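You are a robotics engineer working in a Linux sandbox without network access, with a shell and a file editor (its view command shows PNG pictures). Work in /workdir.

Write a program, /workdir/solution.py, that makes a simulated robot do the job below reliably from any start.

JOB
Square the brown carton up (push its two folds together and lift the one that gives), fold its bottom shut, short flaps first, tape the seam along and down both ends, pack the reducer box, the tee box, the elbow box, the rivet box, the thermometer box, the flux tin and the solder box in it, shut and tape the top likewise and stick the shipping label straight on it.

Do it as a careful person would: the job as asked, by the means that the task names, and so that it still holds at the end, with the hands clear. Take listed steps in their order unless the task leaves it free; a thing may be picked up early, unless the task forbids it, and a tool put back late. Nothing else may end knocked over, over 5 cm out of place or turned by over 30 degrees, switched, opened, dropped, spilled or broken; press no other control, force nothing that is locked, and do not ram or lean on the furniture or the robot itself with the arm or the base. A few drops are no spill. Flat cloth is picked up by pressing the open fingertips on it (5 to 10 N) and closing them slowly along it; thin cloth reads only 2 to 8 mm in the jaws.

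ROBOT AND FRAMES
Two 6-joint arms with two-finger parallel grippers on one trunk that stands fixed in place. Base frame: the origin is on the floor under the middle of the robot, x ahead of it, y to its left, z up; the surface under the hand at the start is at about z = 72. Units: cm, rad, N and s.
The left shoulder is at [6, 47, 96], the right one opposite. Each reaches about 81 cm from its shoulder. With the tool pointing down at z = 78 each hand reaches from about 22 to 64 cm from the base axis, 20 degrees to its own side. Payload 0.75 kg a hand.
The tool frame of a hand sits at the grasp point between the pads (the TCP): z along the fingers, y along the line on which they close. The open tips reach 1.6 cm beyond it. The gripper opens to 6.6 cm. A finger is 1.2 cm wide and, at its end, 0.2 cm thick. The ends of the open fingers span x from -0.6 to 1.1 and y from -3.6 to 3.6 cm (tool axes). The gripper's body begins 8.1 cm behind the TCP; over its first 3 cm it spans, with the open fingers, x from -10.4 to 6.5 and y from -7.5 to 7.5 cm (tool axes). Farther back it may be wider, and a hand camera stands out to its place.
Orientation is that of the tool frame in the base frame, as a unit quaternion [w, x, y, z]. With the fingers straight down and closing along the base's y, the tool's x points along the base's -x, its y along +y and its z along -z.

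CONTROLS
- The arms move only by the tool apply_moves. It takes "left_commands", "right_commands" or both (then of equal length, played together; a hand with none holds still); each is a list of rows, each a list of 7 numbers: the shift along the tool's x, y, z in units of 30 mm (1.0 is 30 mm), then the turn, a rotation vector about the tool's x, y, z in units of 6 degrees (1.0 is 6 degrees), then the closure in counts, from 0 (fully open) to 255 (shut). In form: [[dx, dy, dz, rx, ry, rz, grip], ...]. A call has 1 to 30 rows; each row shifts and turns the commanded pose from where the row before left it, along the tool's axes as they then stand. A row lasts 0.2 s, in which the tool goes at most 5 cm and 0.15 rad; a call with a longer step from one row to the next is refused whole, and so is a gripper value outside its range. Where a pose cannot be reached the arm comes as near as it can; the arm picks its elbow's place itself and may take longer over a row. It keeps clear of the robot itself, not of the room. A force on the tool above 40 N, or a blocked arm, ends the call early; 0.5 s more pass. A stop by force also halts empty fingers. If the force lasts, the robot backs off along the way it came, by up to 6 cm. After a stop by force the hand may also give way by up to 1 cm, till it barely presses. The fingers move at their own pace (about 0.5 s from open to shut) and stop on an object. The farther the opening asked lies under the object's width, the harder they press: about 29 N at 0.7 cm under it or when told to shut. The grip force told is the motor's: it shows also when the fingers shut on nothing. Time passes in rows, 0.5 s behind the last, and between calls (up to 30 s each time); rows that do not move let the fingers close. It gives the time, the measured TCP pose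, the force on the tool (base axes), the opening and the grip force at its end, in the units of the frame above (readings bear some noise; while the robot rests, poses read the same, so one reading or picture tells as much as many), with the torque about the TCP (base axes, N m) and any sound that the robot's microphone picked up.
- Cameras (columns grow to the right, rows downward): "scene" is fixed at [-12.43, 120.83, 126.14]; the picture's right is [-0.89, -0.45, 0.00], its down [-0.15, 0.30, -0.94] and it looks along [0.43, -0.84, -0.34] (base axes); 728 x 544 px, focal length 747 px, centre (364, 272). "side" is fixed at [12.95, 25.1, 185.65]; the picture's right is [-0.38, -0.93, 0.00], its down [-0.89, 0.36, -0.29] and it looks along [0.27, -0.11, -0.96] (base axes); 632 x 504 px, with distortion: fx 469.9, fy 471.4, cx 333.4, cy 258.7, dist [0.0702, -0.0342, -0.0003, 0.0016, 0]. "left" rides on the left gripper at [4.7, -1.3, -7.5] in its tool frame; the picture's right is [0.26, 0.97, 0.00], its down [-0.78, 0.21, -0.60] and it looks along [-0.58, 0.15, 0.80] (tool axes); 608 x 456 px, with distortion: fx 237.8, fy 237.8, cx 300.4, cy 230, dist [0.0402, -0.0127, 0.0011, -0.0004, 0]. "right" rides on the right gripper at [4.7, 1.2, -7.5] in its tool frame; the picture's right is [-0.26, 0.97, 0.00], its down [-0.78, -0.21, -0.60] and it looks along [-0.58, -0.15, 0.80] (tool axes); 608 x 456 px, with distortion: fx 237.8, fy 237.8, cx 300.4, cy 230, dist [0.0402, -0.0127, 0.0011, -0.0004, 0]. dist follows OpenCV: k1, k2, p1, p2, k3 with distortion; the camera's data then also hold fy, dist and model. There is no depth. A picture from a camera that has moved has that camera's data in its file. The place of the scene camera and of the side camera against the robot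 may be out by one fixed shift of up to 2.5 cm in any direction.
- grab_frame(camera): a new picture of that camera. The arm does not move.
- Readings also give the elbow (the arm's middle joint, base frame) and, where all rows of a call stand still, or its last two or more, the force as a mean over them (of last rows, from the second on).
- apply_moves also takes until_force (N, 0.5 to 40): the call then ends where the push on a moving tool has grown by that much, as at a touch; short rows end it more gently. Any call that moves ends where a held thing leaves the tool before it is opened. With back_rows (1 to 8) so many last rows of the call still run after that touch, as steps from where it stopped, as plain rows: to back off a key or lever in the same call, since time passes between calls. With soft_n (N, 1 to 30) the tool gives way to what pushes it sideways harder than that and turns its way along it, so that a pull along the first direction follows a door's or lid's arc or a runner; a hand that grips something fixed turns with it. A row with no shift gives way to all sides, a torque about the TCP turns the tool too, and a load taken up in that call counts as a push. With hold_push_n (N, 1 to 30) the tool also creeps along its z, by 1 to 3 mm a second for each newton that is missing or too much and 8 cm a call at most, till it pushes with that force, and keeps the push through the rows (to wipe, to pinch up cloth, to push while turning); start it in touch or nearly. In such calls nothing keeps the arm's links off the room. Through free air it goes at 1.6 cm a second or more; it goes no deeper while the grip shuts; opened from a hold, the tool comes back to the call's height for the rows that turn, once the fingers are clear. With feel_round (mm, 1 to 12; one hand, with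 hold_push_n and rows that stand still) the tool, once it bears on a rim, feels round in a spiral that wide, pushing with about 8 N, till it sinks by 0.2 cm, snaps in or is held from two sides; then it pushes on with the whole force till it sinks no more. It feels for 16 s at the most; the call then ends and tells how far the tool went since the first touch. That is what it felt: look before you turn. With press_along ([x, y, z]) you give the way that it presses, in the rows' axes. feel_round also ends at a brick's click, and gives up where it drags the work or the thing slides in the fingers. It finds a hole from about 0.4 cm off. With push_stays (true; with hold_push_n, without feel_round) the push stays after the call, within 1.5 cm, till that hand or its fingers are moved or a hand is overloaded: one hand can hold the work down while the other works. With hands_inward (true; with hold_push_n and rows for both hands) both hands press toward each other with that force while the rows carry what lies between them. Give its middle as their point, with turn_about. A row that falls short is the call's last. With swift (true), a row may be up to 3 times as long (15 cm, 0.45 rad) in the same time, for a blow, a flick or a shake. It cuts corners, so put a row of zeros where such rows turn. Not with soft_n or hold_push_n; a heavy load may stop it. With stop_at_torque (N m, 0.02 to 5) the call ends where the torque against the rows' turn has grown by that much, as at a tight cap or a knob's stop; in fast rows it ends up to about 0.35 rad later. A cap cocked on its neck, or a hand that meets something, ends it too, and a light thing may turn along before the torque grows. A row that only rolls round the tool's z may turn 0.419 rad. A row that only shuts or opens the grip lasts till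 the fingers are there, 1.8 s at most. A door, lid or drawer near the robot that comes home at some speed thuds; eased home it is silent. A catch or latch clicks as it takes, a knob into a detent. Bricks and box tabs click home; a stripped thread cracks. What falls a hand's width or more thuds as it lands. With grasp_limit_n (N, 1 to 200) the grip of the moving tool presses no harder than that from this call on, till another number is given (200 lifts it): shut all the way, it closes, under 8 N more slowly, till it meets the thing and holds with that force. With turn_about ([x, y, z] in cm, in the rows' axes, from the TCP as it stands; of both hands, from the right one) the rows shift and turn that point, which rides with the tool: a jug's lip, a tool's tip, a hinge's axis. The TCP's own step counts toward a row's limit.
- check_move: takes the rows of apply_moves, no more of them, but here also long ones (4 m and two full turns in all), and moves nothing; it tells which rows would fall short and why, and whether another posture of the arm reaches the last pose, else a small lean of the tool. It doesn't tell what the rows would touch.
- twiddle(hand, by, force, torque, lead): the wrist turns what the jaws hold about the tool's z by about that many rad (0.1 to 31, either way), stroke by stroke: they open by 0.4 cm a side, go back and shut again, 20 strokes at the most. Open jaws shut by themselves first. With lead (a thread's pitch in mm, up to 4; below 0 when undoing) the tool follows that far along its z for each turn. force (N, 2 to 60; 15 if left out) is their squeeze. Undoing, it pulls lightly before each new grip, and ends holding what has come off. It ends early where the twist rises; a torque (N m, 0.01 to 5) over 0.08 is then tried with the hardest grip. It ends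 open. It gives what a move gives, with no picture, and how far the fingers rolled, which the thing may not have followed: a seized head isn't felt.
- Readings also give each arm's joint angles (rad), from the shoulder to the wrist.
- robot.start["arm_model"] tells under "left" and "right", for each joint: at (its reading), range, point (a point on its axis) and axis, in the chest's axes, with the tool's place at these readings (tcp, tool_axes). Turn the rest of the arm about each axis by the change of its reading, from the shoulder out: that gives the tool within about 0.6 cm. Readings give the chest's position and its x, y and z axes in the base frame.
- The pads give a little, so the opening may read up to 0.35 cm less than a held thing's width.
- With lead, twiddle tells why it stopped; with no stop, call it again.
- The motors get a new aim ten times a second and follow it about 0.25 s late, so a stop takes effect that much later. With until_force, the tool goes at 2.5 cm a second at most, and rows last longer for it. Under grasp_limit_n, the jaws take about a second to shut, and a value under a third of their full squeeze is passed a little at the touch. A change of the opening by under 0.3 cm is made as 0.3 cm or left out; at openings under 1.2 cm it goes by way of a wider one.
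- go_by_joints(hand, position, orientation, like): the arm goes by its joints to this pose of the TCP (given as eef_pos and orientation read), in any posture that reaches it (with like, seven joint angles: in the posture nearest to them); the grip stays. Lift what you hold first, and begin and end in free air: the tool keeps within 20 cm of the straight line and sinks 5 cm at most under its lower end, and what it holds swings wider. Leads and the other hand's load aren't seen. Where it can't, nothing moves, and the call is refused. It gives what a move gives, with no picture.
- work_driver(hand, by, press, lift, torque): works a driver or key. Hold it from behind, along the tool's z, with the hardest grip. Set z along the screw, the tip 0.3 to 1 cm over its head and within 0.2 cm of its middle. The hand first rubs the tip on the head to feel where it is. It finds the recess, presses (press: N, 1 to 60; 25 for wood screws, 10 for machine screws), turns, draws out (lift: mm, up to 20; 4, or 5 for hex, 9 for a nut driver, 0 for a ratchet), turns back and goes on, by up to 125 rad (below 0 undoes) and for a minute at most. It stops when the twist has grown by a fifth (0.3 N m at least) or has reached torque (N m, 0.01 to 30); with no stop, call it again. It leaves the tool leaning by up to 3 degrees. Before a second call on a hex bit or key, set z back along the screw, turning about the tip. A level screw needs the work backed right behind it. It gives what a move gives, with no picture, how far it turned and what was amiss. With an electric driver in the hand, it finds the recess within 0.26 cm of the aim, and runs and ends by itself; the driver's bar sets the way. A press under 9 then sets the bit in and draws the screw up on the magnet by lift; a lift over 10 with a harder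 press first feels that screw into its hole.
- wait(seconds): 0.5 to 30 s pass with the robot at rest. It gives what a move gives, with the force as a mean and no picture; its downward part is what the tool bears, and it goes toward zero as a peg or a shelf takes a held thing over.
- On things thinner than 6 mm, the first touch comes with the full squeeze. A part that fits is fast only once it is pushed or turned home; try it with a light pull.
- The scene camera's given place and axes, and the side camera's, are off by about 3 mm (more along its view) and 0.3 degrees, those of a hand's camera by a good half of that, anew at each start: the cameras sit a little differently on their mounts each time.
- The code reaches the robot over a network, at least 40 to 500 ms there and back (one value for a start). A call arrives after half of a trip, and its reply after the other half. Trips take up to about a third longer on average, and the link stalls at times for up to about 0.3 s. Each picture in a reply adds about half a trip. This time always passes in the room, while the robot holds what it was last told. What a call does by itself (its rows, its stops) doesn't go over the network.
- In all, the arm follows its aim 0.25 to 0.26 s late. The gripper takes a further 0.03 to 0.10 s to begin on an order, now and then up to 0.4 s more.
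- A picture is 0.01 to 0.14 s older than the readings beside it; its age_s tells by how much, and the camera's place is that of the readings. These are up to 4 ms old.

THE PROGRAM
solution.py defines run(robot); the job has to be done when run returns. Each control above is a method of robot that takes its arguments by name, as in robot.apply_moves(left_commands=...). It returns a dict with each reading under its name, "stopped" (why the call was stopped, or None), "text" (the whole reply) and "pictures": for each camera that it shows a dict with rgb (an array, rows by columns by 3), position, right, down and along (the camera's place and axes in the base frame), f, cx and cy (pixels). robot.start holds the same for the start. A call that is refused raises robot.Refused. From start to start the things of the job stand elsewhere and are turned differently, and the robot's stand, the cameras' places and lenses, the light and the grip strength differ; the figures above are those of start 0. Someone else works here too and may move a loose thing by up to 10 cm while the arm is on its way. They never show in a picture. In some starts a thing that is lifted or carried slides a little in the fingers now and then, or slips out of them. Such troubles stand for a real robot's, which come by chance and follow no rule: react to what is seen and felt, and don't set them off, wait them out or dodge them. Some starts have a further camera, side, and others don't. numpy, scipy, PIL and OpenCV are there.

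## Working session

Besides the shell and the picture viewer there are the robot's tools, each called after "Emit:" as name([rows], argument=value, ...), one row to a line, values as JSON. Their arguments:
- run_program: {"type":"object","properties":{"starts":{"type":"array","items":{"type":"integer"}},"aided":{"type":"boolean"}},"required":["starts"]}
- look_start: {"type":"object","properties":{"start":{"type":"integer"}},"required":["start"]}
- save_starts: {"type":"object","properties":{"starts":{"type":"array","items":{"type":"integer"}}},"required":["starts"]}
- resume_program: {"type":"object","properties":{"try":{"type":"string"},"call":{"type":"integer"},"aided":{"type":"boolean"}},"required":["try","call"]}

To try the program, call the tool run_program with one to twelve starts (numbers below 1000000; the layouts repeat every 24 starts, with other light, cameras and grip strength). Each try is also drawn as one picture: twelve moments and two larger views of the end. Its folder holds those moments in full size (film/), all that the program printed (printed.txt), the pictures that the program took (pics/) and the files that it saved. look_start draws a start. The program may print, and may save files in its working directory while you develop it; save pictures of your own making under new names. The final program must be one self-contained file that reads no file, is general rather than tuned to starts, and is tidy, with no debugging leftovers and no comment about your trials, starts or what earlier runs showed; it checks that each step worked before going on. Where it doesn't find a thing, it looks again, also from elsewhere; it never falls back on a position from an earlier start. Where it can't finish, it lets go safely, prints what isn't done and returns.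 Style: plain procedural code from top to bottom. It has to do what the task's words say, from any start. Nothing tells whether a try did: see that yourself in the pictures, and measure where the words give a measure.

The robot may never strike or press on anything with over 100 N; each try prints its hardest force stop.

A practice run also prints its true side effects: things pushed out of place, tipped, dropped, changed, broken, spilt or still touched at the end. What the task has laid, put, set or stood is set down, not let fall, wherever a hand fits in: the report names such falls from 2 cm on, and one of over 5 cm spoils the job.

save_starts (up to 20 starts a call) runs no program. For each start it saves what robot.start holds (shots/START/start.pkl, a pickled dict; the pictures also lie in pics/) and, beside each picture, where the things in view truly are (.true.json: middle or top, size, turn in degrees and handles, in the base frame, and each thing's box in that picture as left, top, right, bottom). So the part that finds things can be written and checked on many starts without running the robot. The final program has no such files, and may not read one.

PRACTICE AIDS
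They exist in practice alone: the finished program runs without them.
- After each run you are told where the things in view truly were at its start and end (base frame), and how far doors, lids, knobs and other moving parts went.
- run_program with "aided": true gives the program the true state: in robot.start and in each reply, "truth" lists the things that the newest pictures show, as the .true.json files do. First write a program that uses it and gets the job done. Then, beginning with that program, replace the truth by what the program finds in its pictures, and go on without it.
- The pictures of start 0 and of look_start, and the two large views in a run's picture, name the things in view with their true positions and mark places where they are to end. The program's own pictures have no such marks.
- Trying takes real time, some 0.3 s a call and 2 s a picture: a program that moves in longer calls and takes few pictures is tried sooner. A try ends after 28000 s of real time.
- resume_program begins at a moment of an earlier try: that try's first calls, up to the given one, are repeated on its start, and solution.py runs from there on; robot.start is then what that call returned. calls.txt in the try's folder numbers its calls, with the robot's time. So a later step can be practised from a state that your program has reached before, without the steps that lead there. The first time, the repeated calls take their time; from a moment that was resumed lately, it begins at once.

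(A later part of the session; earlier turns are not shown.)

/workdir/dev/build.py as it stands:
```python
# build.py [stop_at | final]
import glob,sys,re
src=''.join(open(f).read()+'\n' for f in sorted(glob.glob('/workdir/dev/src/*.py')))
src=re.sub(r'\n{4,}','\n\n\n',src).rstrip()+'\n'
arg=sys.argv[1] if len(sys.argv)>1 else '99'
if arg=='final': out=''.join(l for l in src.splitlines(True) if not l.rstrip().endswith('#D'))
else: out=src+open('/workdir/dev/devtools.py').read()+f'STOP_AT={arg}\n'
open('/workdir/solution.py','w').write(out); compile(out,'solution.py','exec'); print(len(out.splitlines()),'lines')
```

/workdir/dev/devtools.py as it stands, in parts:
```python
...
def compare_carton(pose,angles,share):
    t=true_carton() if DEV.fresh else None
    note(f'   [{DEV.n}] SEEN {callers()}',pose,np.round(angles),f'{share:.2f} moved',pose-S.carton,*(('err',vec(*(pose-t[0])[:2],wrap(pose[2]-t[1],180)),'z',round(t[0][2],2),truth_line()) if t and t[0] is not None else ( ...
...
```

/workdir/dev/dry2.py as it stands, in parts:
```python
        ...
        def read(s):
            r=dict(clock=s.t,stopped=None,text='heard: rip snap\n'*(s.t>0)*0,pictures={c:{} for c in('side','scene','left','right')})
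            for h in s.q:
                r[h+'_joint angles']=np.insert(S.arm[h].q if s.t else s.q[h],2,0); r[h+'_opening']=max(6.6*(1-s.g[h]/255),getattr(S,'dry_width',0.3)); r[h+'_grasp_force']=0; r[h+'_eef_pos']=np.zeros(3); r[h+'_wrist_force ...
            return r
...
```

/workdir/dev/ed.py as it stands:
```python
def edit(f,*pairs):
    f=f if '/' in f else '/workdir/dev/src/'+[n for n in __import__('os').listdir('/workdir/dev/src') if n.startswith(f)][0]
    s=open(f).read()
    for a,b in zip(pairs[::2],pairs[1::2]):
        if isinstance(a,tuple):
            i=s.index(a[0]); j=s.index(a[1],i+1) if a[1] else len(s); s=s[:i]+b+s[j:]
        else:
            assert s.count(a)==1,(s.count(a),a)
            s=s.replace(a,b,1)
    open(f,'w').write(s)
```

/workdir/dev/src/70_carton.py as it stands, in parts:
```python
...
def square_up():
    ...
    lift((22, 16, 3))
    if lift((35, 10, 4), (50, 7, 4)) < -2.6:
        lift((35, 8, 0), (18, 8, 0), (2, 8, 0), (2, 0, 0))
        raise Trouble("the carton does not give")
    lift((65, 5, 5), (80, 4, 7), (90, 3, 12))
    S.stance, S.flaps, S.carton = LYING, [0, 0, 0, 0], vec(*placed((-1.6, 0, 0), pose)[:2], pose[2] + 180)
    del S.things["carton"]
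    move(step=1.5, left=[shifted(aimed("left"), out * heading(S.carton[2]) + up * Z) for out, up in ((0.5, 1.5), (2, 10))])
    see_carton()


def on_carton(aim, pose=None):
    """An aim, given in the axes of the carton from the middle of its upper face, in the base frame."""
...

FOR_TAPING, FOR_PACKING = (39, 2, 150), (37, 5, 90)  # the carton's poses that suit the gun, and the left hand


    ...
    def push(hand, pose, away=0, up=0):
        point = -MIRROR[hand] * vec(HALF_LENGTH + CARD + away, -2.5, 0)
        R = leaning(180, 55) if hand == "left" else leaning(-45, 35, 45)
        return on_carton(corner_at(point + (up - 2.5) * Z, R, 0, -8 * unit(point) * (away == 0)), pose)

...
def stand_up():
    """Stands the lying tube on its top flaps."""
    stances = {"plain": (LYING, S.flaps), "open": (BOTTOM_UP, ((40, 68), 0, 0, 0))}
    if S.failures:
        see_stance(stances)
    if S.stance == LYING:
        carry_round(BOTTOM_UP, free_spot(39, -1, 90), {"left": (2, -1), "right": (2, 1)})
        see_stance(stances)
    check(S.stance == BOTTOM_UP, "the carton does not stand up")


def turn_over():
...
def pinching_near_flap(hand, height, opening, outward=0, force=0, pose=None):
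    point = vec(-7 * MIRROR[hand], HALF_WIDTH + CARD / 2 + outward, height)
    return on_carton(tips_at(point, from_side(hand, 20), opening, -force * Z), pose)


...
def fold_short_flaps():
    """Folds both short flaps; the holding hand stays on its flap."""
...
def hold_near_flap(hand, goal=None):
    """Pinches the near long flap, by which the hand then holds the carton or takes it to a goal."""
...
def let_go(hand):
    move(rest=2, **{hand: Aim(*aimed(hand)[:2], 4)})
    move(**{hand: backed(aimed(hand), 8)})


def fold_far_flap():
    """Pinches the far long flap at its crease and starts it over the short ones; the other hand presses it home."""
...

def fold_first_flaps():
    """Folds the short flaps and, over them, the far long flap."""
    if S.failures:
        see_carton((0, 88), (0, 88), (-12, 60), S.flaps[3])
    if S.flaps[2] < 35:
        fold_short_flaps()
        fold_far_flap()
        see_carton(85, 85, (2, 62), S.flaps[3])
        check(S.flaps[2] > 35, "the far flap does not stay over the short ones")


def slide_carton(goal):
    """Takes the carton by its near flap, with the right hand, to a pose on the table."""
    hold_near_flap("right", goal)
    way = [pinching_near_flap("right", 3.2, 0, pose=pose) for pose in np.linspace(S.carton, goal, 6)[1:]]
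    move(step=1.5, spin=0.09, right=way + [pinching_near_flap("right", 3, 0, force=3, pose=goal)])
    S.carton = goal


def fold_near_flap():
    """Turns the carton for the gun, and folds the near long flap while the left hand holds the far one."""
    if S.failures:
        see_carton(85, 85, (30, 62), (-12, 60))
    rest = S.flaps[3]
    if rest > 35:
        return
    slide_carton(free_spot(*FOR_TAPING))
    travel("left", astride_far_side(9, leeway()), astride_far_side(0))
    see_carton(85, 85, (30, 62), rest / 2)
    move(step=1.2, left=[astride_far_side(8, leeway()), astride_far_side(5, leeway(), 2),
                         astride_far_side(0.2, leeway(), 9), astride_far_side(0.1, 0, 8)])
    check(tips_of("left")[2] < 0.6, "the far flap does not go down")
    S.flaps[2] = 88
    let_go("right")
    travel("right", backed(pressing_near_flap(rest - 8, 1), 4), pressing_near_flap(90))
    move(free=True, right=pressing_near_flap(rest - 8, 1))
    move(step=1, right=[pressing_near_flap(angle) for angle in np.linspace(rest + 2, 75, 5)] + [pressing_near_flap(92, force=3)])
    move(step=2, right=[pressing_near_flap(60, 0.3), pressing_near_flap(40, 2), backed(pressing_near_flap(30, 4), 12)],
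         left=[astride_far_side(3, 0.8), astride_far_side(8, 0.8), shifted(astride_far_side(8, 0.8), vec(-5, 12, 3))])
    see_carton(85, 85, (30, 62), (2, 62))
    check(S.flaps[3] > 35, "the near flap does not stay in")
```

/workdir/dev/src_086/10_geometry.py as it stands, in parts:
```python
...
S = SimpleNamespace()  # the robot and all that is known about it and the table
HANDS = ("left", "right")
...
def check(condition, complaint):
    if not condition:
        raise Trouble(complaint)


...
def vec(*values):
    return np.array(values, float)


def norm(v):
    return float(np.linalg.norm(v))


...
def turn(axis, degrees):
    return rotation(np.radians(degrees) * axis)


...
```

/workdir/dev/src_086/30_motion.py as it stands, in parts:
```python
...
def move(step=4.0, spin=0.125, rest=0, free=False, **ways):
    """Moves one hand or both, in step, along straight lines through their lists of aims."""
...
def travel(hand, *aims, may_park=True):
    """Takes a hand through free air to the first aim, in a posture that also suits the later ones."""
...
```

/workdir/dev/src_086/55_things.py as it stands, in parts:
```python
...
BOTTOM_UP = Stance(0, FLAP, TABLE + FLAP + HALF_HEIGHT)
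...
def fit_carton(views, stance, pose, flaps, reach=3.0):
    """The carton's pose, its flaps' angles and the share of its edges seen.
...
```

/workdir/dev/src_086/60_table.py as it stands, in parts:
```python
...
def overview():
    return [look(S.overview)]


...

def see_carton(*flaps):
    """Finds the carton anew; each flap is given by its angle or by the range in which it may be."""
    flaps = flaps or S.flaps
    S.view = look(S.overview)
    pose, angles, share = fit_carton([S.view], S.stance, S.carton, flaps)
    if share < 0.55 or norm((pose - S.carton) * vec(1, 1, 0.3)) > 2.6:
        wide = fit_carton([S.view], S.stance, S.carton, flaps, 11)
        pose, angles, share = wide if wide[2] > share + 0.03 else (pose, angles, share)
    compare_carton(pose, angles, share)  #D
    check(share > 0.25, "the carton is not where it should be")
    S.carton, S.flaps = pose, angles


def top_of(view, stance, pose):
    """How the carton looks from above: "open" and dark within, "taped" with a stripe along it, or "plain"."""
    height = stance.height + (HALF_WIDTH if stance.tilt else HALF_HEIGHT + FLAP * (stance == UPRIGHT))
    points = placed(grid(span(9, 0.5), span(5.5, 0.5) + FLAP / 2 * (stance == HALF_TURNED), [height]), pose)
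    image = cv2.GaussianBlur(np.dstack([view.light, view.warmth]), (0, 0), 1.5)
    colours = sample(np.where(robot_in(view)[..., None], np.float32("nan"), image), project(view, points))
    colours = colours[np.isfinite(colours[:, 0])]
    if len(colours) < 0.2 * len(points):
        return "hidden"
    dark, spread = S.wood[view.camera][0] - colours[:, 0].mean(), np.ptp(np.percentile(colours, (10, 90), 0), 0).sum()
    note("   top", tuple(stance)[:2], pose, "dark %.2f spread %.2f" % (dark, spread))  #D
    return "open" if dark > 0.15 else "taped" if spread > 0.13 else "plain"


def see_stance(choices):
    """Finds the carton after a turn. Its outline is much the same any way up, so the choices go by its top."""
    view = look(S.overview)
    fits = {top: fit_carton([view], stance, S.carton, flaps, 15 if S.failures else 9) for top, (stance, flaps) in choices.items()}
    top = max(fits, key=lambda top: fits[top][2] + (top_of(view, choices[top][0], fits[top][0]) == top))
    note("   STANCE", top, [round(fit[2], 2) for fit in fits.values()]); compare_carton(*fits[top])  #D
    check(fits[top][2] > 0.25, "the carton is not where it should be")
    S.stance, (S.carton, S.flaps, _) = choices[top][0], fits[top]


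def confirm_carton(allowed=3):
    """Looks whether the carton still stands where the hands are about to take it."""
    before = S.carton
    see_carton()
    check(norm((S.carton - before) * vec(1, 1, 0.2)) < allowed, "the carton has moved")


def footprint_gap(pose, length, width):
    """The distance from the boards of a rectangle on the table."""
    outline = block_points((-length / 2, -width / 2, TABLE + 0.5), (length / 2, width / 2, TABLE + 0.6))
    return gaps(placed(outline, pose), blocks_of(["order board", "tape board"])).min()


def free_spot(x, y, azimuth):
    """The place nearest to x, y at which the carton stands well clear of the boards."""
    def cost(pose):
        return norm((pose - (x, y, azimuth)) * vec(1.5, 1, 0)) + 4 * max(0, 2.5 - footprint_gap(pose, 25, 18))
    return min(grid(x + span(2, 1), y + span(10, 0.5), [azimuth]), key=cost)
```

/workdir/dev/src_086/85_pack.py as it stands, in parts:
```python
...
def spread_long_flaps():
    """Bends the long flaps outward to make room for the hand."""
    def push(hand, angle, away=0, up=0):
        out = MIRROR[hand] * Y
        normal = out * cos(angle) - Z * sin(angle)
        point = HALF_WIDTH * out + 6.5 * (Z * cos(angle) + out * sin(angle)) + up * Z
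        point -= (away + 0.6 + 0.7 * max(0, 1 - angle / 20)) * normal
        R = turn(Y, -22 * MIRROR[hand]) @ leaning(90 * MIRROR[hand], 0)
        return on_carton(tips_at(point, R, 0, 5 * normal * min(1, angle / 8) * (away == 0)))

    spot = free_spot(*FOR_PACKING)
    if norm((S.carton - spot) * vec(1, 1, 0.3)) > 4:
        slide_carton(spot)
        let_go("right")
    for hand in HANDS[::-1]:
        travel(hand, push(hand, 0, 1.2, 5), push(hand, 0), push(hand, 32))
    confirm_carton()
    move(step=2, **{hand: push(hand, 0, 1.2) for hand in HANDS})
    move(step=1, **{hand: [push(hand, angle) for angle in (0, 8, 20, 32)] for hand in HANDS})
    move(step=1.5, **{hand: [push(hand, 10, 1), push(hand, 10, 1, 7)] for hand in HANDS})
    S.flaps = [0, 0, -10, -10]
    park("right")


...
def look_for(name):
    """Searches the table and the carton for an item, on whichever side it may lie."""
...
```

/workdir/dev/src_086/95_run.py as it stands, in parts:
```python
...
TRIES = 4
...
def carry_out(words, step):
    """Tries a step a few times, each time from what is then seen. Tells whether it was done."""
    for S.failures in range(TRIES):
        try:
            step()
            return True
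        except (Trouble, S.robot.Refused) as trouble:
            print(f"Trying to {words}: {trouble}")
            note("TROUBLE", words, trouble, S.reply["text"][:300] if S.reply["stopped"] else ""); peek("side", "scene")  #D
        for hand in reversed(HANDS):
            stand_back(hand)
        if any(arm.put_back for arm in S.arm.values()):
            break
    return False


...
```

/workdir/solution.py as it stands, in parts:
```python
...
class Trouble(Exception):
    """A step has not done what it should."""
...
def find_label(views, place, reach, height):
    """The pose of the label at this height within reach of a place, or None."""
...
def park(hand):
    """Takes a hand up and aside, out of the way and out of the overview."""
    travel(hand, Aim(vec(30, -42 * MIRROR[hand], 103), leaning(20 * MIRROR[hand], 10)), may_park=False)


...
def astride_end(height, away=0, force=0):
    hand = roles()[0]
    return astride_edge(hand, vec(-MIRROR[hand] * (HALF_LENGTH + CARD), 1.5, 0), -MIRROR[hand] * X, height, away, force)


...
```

View /tmp/m.png

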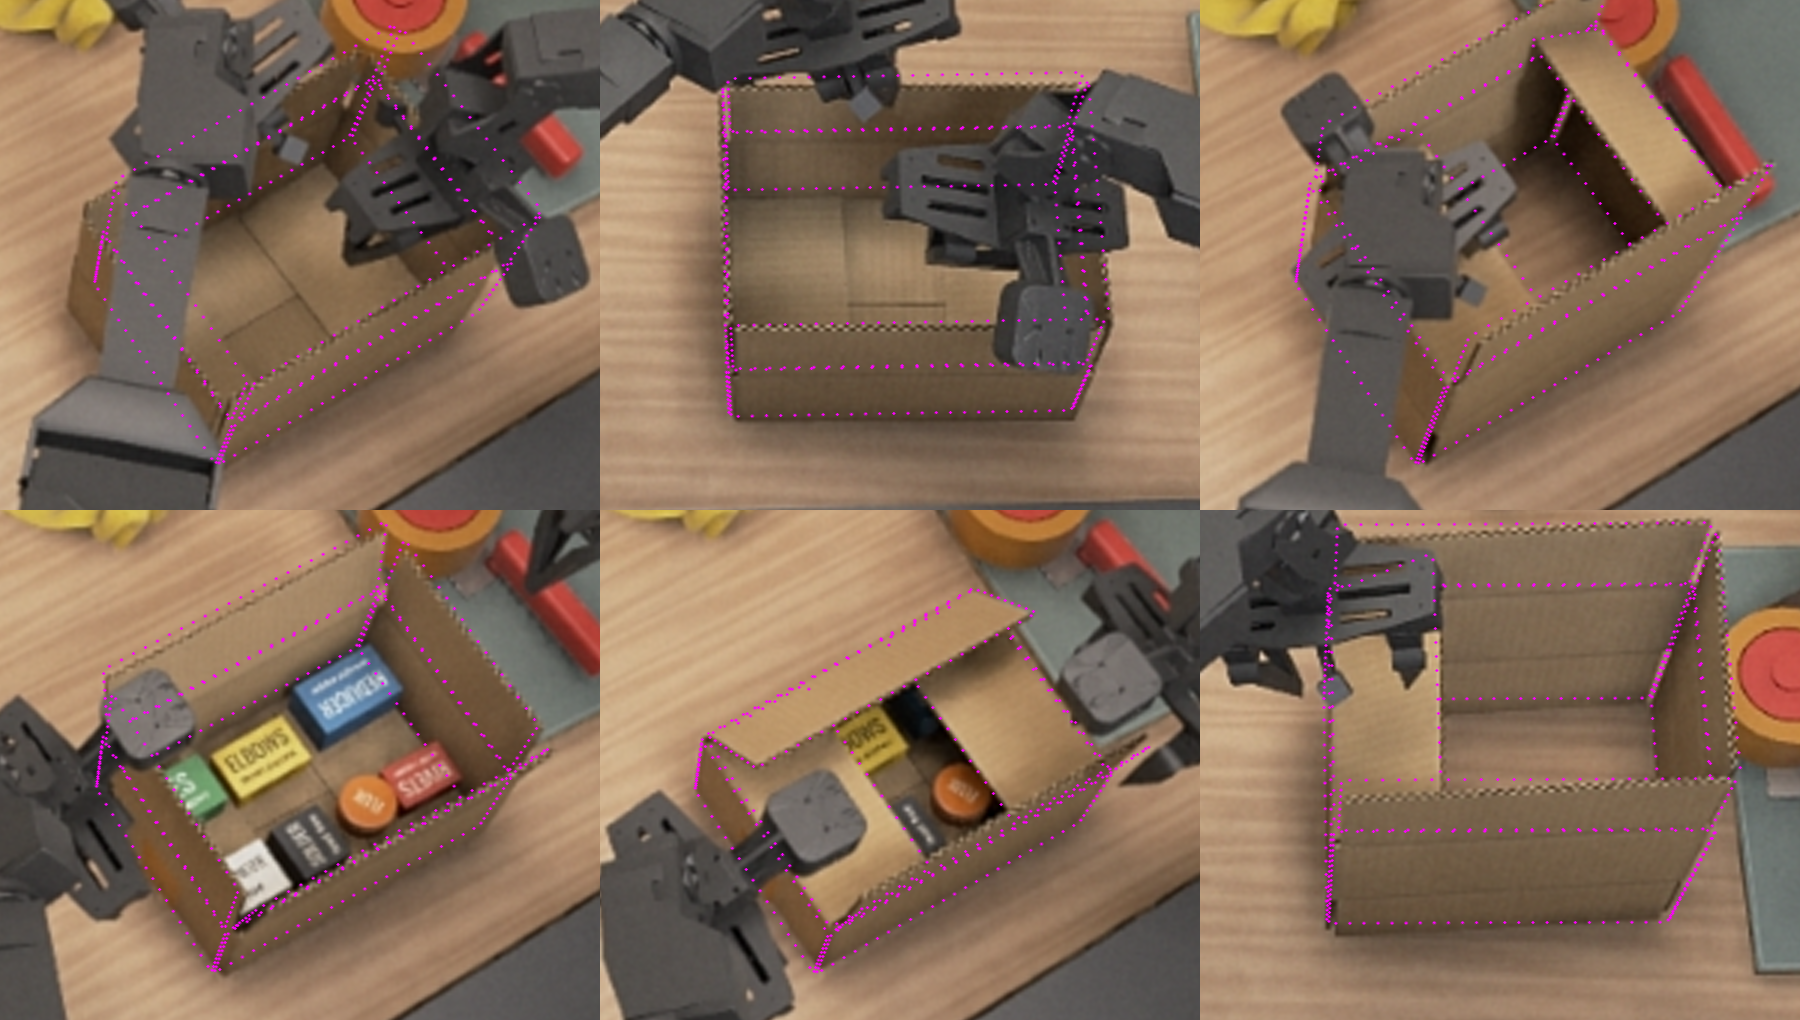

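```bash
cd /workdir/dev; cp src_086/70_carton.py src/70_carton.py; grep -n "S\.view" src/*.py; python3 - <<'E'
exec(open('ed.py').read())
edit('60',('def see_carton','def top_of'),'''def see_carton(*flaps):
    """Finds the carton anew; each flap is given by its angle or by the range in which it may be.

    The first look after a failure allows for any turn.
    """
    flaps = flaps or S.flaps
    views = overview()
    pose, angles, share = fit_carton(views, S.stance, S.carton, flaps)
    if share < 0.55 or norm((pose - S.carton) * vec(1, 1, 0.3)) > 2.6:
        for turned, reach in ((0, 11), (-45, 15), (45, 15))[:3 if S.unsure else 1]:
            wide = fit_carton(views, S.stance, S.carton + turned * Z, flaps, reach)
            pose, angles, share = wide if wide[2] > share + 0.03 + 0.001 * abs(turned) else (pose, angles, share)
    compare_carton(pose, angles, share)  #D
    check(share > 0.25, "the carton is not where it should be")
    S.carton, S.flaps, S.unsure = pose, angles, False


''',('def confirm_carton','def footprint_gap'),'''def confirm_carton(allowed=3):
    """Looks whether the carton still stands where the hands are about to take it.

    They may hide too much of it, so the last tries go by the look with the hands parked.
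    """
    if S.failures < 2:
        before = S.carton
        see_carton()
        check(norm((S.carton - before) * vec(1, 1, 0.2)) < allowed, "the carton has moved")


''','''    S.stance, (S.carton, S.flaps, _) = choices[top][0], fits[top]
''','''    S.stance, (S.carton, S.flaps, _), S.unsure = choices[top][0], fits[top], False
''')
edit('95','''    for S.failures in range(TRIES):
        try:
''','''    for S.failures in range(TRIES):
        S.unsure = S.failures > 0
        try:
''')
edit('70','''FOR_TAPING, FOR_PACKING = (39, 2, 150), (37, 5, 90)  # the carton's poses that suit the gun, and the left hand
''','''FOR_FOLDING, FOR_TAPING, FOR_PACKING = (39, -1, 90), (39, 2, 150), (37, 5, 90)  # the carton's poses that suit the arms
''','free_spot(39, -1, 90)','free_spot(*FOR_FOLDING)',
('def fold_first_flaps','def fold_near_flap'),'''def slide_carton(goal):
    """Takes the carton by its near flap, with the right hand, to a pose on the table."""
    hold_near_flap("right", goal)
    way = [pinching_near_flap("right", 3.2, 0, pose=pose) for pose in np.linspace(S.carton, goal, 6)[1:]]
    move(step=1.5, spin=0.09, right=way + [pinching_near_flap("right", 3, 0, force=3, pose=goal)])
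    S.carton = goal


def bring_carton_back(allowed):
    """Slides the open carton to its place if it stands too far from there."""
    spot = free_spot(*(FOR_FOLDING if S.stance == BOTTOM_UP else FOR_PACKING))
    if norm((S.carton - spot) * vec(1, 1, 0.3)) > allowed:
        slide_carton(spot)
        let_go("right")


def fold_first_flaps():
    """Folds the short flaps and, over them, the far long flap."""
    if S.failures:
        see_carton((0, 88), (0, 88), (-12, 60), S.flaps[3])
    if S.flaps[2] < 35:
        bring_carton_back(7)
        fold_short_flaps()
        fold_far_flap()
        see_carton(85, 85, (2, 62), S.flaps[3])
        check(S.flaps[2] > 35, "the far flap does not stay over the short ones")


''')
edit('85',('    spot = free_spot(*FOR_PACKING)','    move(step=2, **{hand: push(hand, 0, 1.2)'),'''    if S.failures:
        see_carton(0, 0, (-12, 0), (-12, 0))
    bring_carton_back(4)
    for hand in HANDS[::-1]:
        travel(hand, push(hand, 0, 1.2, 5), push(hand, 0), push(hand, 32))
        if hand == "right":
            confirm_carton()
''','''        see_carton()
        look_for(name)
''','''        see_carton()
        bring_carton_back(7)
        look_for(name)
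''')
E
cat src/90_label.py; grep -h "SEEN see_stance" ../runs/08[1-7]*/log.txt | cut -c1-110 | head -30
```

```text
src/60_table.py:125:    S.view = look(S.overview)
src/60_table.py:126:    pose, angles, share = fit_carton([S.view], S.stance, S.carton, flaps)
src/60_table.py:128:        wide = fit_carton([S.view], S.stance, S.carton, flaps, 11)
src/90_label.py:28:    pose = find_label([S.view], S.carton, 12, height)
src/90_label.py:50:    check(find_label([S.view], pose, 2, LABEL_LIES) is None, "the label has stayed on its feeder")

# ---------------------------------------------------------------- the label

LABEL_PINCH, LABEL_PLACE = vec(-4.2, 1, 0), vec(0, 4, 1.5 * CARD)


def pinching_label(azimuth):
    """The axes of a hand that pinches a corner of a label whose length runs toward the azimuth."""
    return turn(Z, azimuth) @ turn(Y, 15) @ leaning(-30, 90, 90)


def at_feeder(pose, back, up, opening=None):
    return tips_at(placed(LABEL_PINCH + vec(-back, 0, LABEL_LIES + 0.2 + up), pose), pinching_label(pose[2]), opening)


def laying(forward, up, opening=None):
    return on_carton(tips_at(LABEL_PLACE + LABEL_PINCH + vec(forward, 0, up), pinching_label(0), opening))


def dabbing(place, up, force=0):
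    return on_carton(tips_at(place + up * Z, leaning(180, 20), 4, -force * Z))


def label_on_carton():
    """Where the label lies on the carton, and how far it is askew; None if it isn't there."""
    see_carton()
    height = on_carton(Aim(LABEL_PLACE, np.eye(3))).p[2]
    pose = find_label([S.view], S.carton, 12, height)
    return None if pose is None else (in_carton(vec(*pose[:2], height)), pose[2] - S.carton[2])


def take_label():
    """Draws the label from its feeder and brings it over the carton."""
    pose = S.things["label feeder"]
    for _ in range(3):
        travel("right", at_feeder(pose, 5, 9, 2.5), at_feeder(pose, 0, 0), at_feeder(pose, 10, 14), laying(1.3, 10), laying(0, 1.3))
        seen = find_label(overview(), pose, 14, LABEL_LIES)
        check(seen is not None, "the label is not to be seen")
        astray, pose = norm(seen[:2] - pose[:2]), seen
        S.things["label feeder"] = pose
        if astray < 1.5:
            break
    move(step=2, free=True, right=at_feeder(pose, 5, 0))
    settle("right")
    move(step=1, right=at_feeder(pose, 0, 0))
    set_fingers("right", 0)
    move(step=1.5, right=[at_feeder(pose, 3, 2), at_feeder(pose, 10, 6)])
    move(step=3, free=True, right=[at_feeder(pose, 10, 14), laying(1.3, 10)])
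    see_carton()
    check(find_label([S.view], pose, 2, LABEL_LIES) is None, "the label has stayed on its feeder")


def lay_label():
    """Lays the label on the near flap beside the seam, where the left hand holds it while the right lets go."""
    move(step=2, free=True, right=laying(1.3, 6.5))
    settle("right")
    peek("right", "side"); true_label()  #D
    move(step=0.6, right=[laying(1.3, 5), laying(0.6, 3), laying(0.1, 1.4)])
    place = LABEL_PLACE + X
    travel("left", dabbing(place, 7), dabbing(place, 0), dabbing(place - 6 * X, 0))
    move(free=True, left=dabbing(place, 2))
    move(step=0.7, left=[dabbing(place, 0), dabbing(place, 0, 10)])
    move(rest=2, right=laying(0, 1.2, 1))
    move(step=0.8, right=[backed(laying(0, 1.2), 3), shifted(backed(laying(0, 1.2), 6), 3 * Z)])
    park("right")


def press_label_on(middle):
    for x in (-2, -4.8, 4.8):
        place = middle + x * X
        move(step=1.2, left=[shifted(aimed("left"), 0 * Z), shifted(aimed("left"), 2 * Z), dabbing(place, 2),
                             dabbing(place, 0), dabbing(place, 0, 10)])
    move(left=[dabbing(place, 0), dabbing(place, 8)])
    park("left")


def stick_label():
    lying = S.failures and label_on_carton()
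    if lying:
        travel("left", dabbing(lying[0], 4), dabbing(lying[0] - 5 * X, 0), dabbing(lying[0] + 5 * X, 0))
        press_label_on(lying[0])
    else:
        take_label()
        lay_label()
        press_label_on(LABEL_PLACE)
    lying = label_on_carton()
    peek("scene"); true_label(); note("   label seen", lying)  #D
    check(lying, "the label is not on the carton")
    print(f"The label lies {abs(lying[1]):.0f} degrees off the carton's edges.")
[60] SEEN see_stance:1237 [38.6 -1.4 90.2] [52 0 0 0] 0.49 moved [-0.4 -0.4 0.2] err [0.5 -0.2 -1.8] z 85.6 le
[206] SEEN see_stance:1237 [38.1 2.2 90.6] [0 0 0 0] 0.83 moved [-4.9 0.2 0.6] err [0.1 0.4 -0.4] z 80.8 left 
[215] SEEN see_stance:1237 [37.1 5.2 89.6] [0 0 0 0] 0.52 moved [0.1 0.2 -0.4] err [0.4 0.2 0.6] z 77.2 left b
[60] SEEN see_stance:1237 [38.2 -0.8 89.2] [54 0 0 0] 0.46 moved [-0.8 0.2 -0.8] err [0.5 0.1 -2.8] z 85.6 lef
[216] SEEN see_stance:1237 [47.4 -9.8 159.3] [0 0 0 0] 0.19 moved [13 -10.8 20 ]
[223] SEEN see_stance:1237 [32.8 -3.5 93.5] [90 90 90 90] 0.19 moved [-1.7 -4.5 -45.8]
[230] SEEN see_stance:1237 [32.6 -3.2 92.3] [90 90 90 90] 0.19 moved [-1.9 -4.2 -47 ]
[127] SEEN see_stance:1237 [39 -1.6 90 ] [52 0 0 0] 0.52 moved [0 -0.6 0 ] err [0.5 -0.4 -2 ] z 85.6 left b=55
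[265] SEEN see_stance:1237 [45.2 1.9 91 ] [0 0 0 0] 0.46 moved [2.2 -0.1 1 ] err [0.8 0.1 1 ] z 77.2 left wall
[60] SEEN see_stance:1237 [37.8 -0.9 86.8] [50 0 0 0] 0.46 moved [-1.2 0.1 -3.2] err [0.1 -0.2 -5.2] z 85.6 le
[212] SEEN see_stance:1237 [41.2 2 91 ] [0 0 0 0] 0.72 moved [-1.8 0 1 ] err [-0.2 0.2 0 ] z 80.8 left b=90 le
[221] SEEN see_stance:1237 [35.9 5.2 91.4] [0 0 0 0] 0.49 moved [-1.1 0.2 1.4] err [0.2 0.1 2.4] z 77.2 left w
[86] SEEN see_stance:1237 [38.2 2.9 89.6] [52 0 0 0] 0.59 moved [-0.8 -0.1 -0.4] err [-0.4 0.1 -3.4] z 85.6 le
[232] SEEN see_stance:1237 [42.2 3.4 91.4] [0 0 0 0] 0.94 moved [-0.8 0.4 1.4] err [-0.2 0.5 0.4] z 80.8 left 
[241] SEEN see_stance:1237 [37 4.9 89.6] [0 0 0 0] 0.61 moved [0 -0.1 -0.4] err [0.1 0.2 -0.4] z 77.2 left b=9
[64] SEEN see_stance:1237 [38.8 -1.1 89.6] [58 0 0 0] 0.63 moved [-0.2 -0.1 -0.4] err [0.3 -0.1 -1.4] z 85.6 l
[211] SEEN see_stance:1237 [42.4 1.8 90.4] [0 0 0 0] 0.73 moved [-0.6 -0.2 0.4] err [-0 0.1 0.4] z 80.8 left b
[220] SEEN see_stance:1237 [37.2 4.9 89 ] [0 0 0 0] 0.50 moved [0.2 -0.1 -1 ] err [0.4 -0.1 1 ] z 77.2 left b=
[117] SEEN see_stance:1237 [39.5 3.2 89.8] [52 0 0 0] 0.45 moved [0.5 -0.2 -0.2] err [0.8 -0.1 -3.2] z 85.6 le
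[273] SEEN see_stance:1237 [42.6 3.5 91.8] [0 0 0 0] 0.71 moved [-0.4 0 1.8] err [0.1 0.3 0.8] z 80.8 left b=9
[282] SEEN see_stance:1237 [37.4 5 90.4] [0 0 0 0] 0.48 moved [0.4 0 0.4] err [0.5 0 1.4] z 77.2 left b=90 lef
[68] SEEN see_stance:1247 [38.8 -1 89.6] [54 0 0 0] 0.51 moved [-0.2 0 -0.4] err [0.4 0.1 -2.4] z 85.6 left b=
[210] SEEN see_stance:1247 [42.4 2.5 91.2] [0 0 0 0] 0.70 moved [-0.6 0.5 1.2] err [0.1 0.6 0.2] z 80.8 left b
[219] SEEN see_stance:1247 [37 5.1 90.4] [0 0 0 0] 0.55 moved [0 0.1 0.4] err [0.5 0.1 1.4] z 77.2 left b=90 l
[68] SEEN see_stance:1247 [38.4 -0.9 90 ] [54 0 0 0] 0.83 moved [-0.6 0.1 0 ] err [0.1 0.1 -1 ] z 85.6 front b
[210] SEEN see_stance:1247 [42.2 2.2 89.2] [0 0 0 0] 0.95 moved [-0.8 0.2 -0.8] err [-0.1 0.5 0.2] z 80.8 left
[219] SEEN see_stance:1247 [36.9 5.1 89 ] [0 0 0 0] 0.69 moved [-0.1 0.1 -1 ] err [0.1 0.1 0 ] z 77.2 left b=9
[69] SEEN see_stance:1247 [39 -1 89] [56 0 0 0] 0.40 moved [0 0 -1] err [0.5 0 -3 ] z 85.6 front b=-2 left b=5
[219] SEEN see_stance:1247 [41.8 1.6 89.2] [0 0 0 0] 0.67 moved [-1.2 -0.4 -0.8] err [0 -0.3 -0.8] z 80.8 left
[228] SEEN see_stance:1247 [37.5 5 90.4] [0 0 0 0] 0.38 moved [0.5 0 0.4] err [0.8 -0.2 1.4] z 77.2 left b=90 
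```

```bash
cd /workdir/dev; python3 - <<'E'
exec(open('ed.py').read())
edit('90','find_label([S.view], S.carton','find_label(overview(), S.carton','find_label([S.view], pose','find_label(overview(), pose')
edit('70','''        slide_carton(spot)
        let_go("right")
''','''        slide_carton(spot)
        let_go("right")
        park("right")
        see_carton()
''')
E
python3 build.py 16; python3 - <<'E'
s=open('/workdir/solution.py').read()
s=s.replace('''    if S.flaps[2] < 35:
        bring_carton_back(7)
''','''    if not S.failures:
        fold_short_flaps(); move(step=2,right=[astride_end(2, 0.8), astride_end(11, 0.8)]); park('left'); old=S.carton; S.flaps[:2]=52,52
        slide_carton(vec(38,12,135)); let_go('right'); S.carton=old; raise Trouble('test')
    if S.flaps[2] < 35:
        bring_carton_back(7)
''')
open('/workdir/solution.py','w').write(s)
E
```

```text
2497 lines
```

Emit:
resume_program(try="087_start38", call=322, aided=true)

```text
start 38: the program ran to its end; ended at 754 s after 65 calls; force stops 0; side effects: none; picture: runs/091_start38/film.png
truly, at the start (base frame, cm): brown carton middle [39.9, 3.9, 72.2], turned -81.0 degrees; reducer box middle [61.7, 33.4, 75.2], turned -126.0 degrees; brown carton inside top [35.5, 3.2, 80.8], turned -81.0 degrees; tee box middle [55.4, 25.2, 74.8], turned -131.0 degrees; elbow box middle [55.5, 38.2, 74.6], turned -127.0 degrees; rivet box middle [49.2, 30.0, 74.5], turned -124.0 degrees; thermometer box middle [49.3, 43.0, 74.7], turned -130.0 degrees; flux tin middle [43.0, 34.7, 74.6], turned -128.0 degrees; solder box middle [43.2, 47.7, 75.0], turned -125.0 degrees; shipping label middle [60.3, -46.3, 80.7], turned -90.0 degrees; brown carton back bottom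 flap middle [33.3, -14.4, 73.2], turned to 0.0 degrees (shut 90.0, open 0.0); brown carton back wall middle [42.6, -12.9, 73.2], turned to 178.0 degrees (shut 90.0, open 0.0); brown carton front bottom flap middle [30.6, 2.4, 72.2], turned to 0.0 degrees (shut 90.0, open 0.0); brown carton left bottom flap middle [30.4, 5.9, 72.9], turned to 0.0 degrees (shut 90.0, open 0.0); brown carton left wall middle [39.3, 7.4, 72.9], turned to 2.0 degrees (shut 90.0, open 0.0); order board middle [49.3, 36.5, 72.6], turned -128.0 degrees
truly, at the end (base frame, cm): brown carton middle [45.9, 9.8, 77.2], turned -80.0 degrees; reducer box middle [43.9, 0.9, 74.7], turned 101.0 degrees; brown carton inside top [37.3, 8.3, 72.8], turned -80.0 degrees; tee box middle [40.1, 16.8, 74.3], turned 103.0 degrees; elbow box middle [41.3, 8.7, 73.7], turned 104.0 degrees; rivet box middle [35.8, -1.8, 74.0], turned 101.0 degrees; thermometer box middle [32.1, 14.7, 74.2], turned 101.0 degrees; flux tin middle [34.7, 3.0, 74.1], turned -69.0 degrees; solder box middle [33.4, 8.3, 74.1], turned -166.0 degrees; shipping label middle [60.3, -46.3, 80.7], turned -90.0 degrees; brown carton right top flap middle [38.6, 0.3, 82.3], turned to 85.0 degrees (shut 90.0, open 0.0); brown carton right wall middle [39.4, -3.9, 77.2], turned to 88.2 degrees (shut 90.0, open 0.0); brown carton left top flap middle [36.1, 15.8, 82.0], turned to 88.5 degrees (shut 90.0, open 0.0); brown carton front top flap middle [42.9, 9.3, 85.4], turned to 43.4 degrees (shut 90.0, open 0.0); brown carton left wall middle [35.2, 20.1, 77.2], turned to 88.2 degrees (shut 90.0, open 0.0); brown carton back top flap middle [28.4, 6.3, 86.6], turned to -5.5 degrees (shut 90.0, open 0.0)
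truly, parts that move: brown carton back bottom flap turns from 90 (shut) to 0 (open) degrees: 0 at the start, 0 to 90 on the way, 90 at the end; brown carton back wall turns from 90 (shut) to 0 (open) degrees: 178 at the start, 91.7 to 178 on the way, 91.8 at the end; brown carton front bottom flap turns from 90 (shut) to 0 (open) degrees: 0 at the start, 0 to 90 on the way, 90 at the end; brown carton left bottom flap turns from 90 (shut) to 0 (open) degrees: 0 at the start, 0 to 89.7 on the way, 89.7 at the end; brown carton left wall turns from 90 (shut) to 0 (open) degrees: 2 at the start, 2 to 88.3 on the way, 88.2 at the end; brown carton back top flap turns from 90 (shut) to 0 (open) degrees: -8.1 at the start, -8.1 to -0.1 on the way, -5.5 at the end; brown carton front top flap turns from 90 (shut) to 0 (open) degrees: -8.9 at the start, -8.9 to 90.3 on the way, 43.4 at the end; brown carton left top flap turns from 90 (shut) to 0 (open) degrees: -0.2 at the start, -0.2 to 102.8 on the way, 88.5 at the end
Trying to fold the short top flaps and the far one: test
The carton is packed, taped and labelled.
```

```bash
cd /workdir/dev; grep -E "SEEN|TROUBLE|truth|LIMIT|CLEAR|MARGIN|CHECK|slide_carton|hold_near" ../runs/091_start38/log.txt | cut -c1-170
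```

```text
CHECKPOINT 15 fold the short top flaps and the far one call 322 cpu 0
[325] SEEN fold_short_flaps:1682 [38.3 4 89.2] [0 0 -10 -10] 0.47 moved [0 0 0] err [1.2 -0.3 1.2] z 77.2 back t=-8 front t=-9 left wall=88
[332] SEEN fold_short_flaps:1694 [37.5 3.2 88.6] [48 90 -10 -10] 0.44 moved [-0.8 -0.8 -0.6] err [0.5 -0.8 0.6] z 77.2 front t=-9 left t=51 right b=90 right t=96
[335 645] hold_near_flap:1701 r p[27.5 -4.3 94.7] d[-0.1 -0.2 -0.1] a0 F[-0 0 2] o5.00
[336] SEEN hold_near_flap:1702 [37.5 3.5 87.8] [52 52 -10 -10] 0.41 moved [0 0.2 -0.8] err [0.5 -0.5 -0.2] z 77.2 back t=-8 front t=-9 left t=51 right t=56
[337 647] hold_near_flap:1703 r p[28.2 -3.7 86.7] d[0.4 -0 -0.1] a0 F[-1 1 3] o5.00
[338 648] hold_near_flap:1704 r p[28.3 -3.6 86.6] d[-0.2 0.1 -0.2] a1 F[-6 -6 0] o0.27
[339 651] slide_carton:1746 r p[37.8 -0 86.5] d[0.6 -0.6 -0.2] a2 F[-7 -10 5] o0.27
TROUBLE fold the short top flaps and the far one test
[343] truth (array([39.7, 12.8, 77.2]), 135.0) back t=-6 front t=-9 left t=51 right t=56
[349] SEEN fold_first_flaps:1763 [40.4 12.4 136 ] [50 58 -8 -10] 0.46 moved [2.9 9.2 47.4] err [0.8 -0.4 1 ] z 77.2 front t=-9 left b=90 left t=51 left wall=88
[350 685] hold_near_flap:1701 r p[39 0.4 94.4] d[-0.1 0.2 -0.3] a0 F[-8 -9 -2] o4.96
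[351] SEEN hold_near_flap:1702 [40.4 12.4 136.4] [50 58 -8 -10] 0.47 moved [0 0 0.4] err [0.8 -0.3 1.4] z 77.2 back t=-6 front t=-9 left t=51 right t=56
[352 687] hold_near_flap:1703 r p[39.3 0.3 86.7] d[-0.1 -0.1 -0.1] a0 F[1 1 2] o4.96
[353 688] hold_near_flap:1704 r p[40.1 0.7 86.5] d[0.2 -0.2 -0.2] a0 F[-9 -11 -0] o0.27
[354 691] slide_carton:1746 r p[28.4 -2.2 86.6] d[0 0.3 -0.2] a2 F[2 2 10] o0.27
[358] SEEN bring_carton_back:1757 [38.5 7 101 ] [50 58 -8 -10] 0.40 moved [1.5 2 11 ] err [1.2 -0.3 2 ] z 77.2 back t=-7 left t=51 left wall=88
[361] SEEN fold_short_flaps:1682 [38.5 6.9 101 ] [50 58 -8 -10] 0.42 moved [0 -0.1 0 ] err [1.2 -0.4 2 ] z 77.2 back t=-7 front t=-9 left t=51 left wall=88 right t=56
[366] SEEN fold_short_flaps:1694 [38.9 7.5 100 ] [52 90 -8 -10] 0.43 moved [0.4 0.6 -1 ] err [1.4 -0.5 0 ] z 77.2 back t=-7 front t=-9 left t=54 right b=90 right t=93
[378 741] hold_near_flap:1701 l p[28 13.6 95 ] d[-0.1 0.4 0.2] a0 F[1 1 3] o5.03
[379] SEEN hold_near_flap:1702 [38.4 8 101.4] [90 90 54 -10] 0.37 moved [-0.5 0.5 1.4] err [0.8 -0 2.4] z 77.2 back t=-7 front t=50 left t=89 right b=90 right t=86
[380 743] hold_near_flap:1703 l p[27.5 13.5 87.2] d[-0.2 -0.1 0.4] a0 F[0 -1 2] o5.03
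[381 744] hold_near_flap:1704 l p[28 13.6 86.9] d[-0.4 -0.1 0.1] a1 F[-8 9 8] o0.27
[387] SEEN fold_first_flaps:1771 [38.6 8.1 100 ] [85 85 50 -10] 0.39 moved [0.2 0.1 -1.4] err [1.4 -0 0 ] z 77.2 back t=-6 front t=43 left t=88 left wall=88 right t=85
CHECKPOINT 16 fold the near top flap call 386 cpu 30
CHECKPOINT 17 tape the top seam call 386 cpu 30
CHECKPOINT 18 stick the label on call 386 cpu 30
CHECKPOINT 19 end call 386 cpu 30
```

```bash
cd /workdir && cp -r dev/src dev/src_092 && python3 dev/build.py && wc -l solution.py && grep -n "STOP_AT" solution.py | head; cd dev && OMP_NUM_THREADS=1 timeout 500 python3 dry2.py 18 19 2>&1 | tail -30
```

```text
2497 lines
2497 solution.py
2496:    return number<STOP_AT
2497:STOP_AT=99
  HOP carry_round:1558 right
  HOP fold_short_flaps:1679 right
  HOP fold_short_flaps:1680 left
  MARGIN right 0.11 [0.4 0.4 1.7 -2.9 -0.9 0.5] [0 0.2 1.4 -2.9 -1.5 -1.9] [1.6 0.8 1.8 0.8 -0.5 1.3]
  HOP take_gun:1909 right
  HOP seam_is_taped:2050 right
  HOP push_round:1512 left
  HOP carry_round:1558 right
  CLEAR carry_round:1564 right tape gun -0.0
  HOP spread_long_flaps:2095 right
  HOP spread_long_flaps:2095 left
  CLEAR hover_over:2166 left fixed -1.3
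  CLEAR pack:2199 left fixed -1.5
  CLEAR pack:2200 left fixed -1.5
  CLEAR pack:2201 left fixed -1.5
  CLEAR pack:2205 left fixed -1.5
  CLEAR pack:2200 left order board -0.2
  CLEAR hover_over:2166 left fixed -0.3
  CLEAR pack:2199 left fixed -0.3
  CLEAR pack:2200 left fixed -0.3
  CLEAR pack:2201 left fixed 0.2
  CLEAR pack:2205 left fixed 0.2
  CLEAR hover_over:2166 left fixed -0.7
  CLEAR pack:2199 left fixed -2.5
  CLEAR pack:2200 left fixed -2.5
  CLEAR pack:2201 left fixed -2.5
  CLEAR pack:2205 left fixed -2.5
  MARGIN right 0.11 [0.4 0.4 1.7 -2.9 -0.9 0.5] [0.4 0.4 1.4 -2.9 -1 -1.8] [1.6 1 1.9 0.7 -0.7 1.2]
  HOP take_gun:1909 right
  HOP park:1152 right
```

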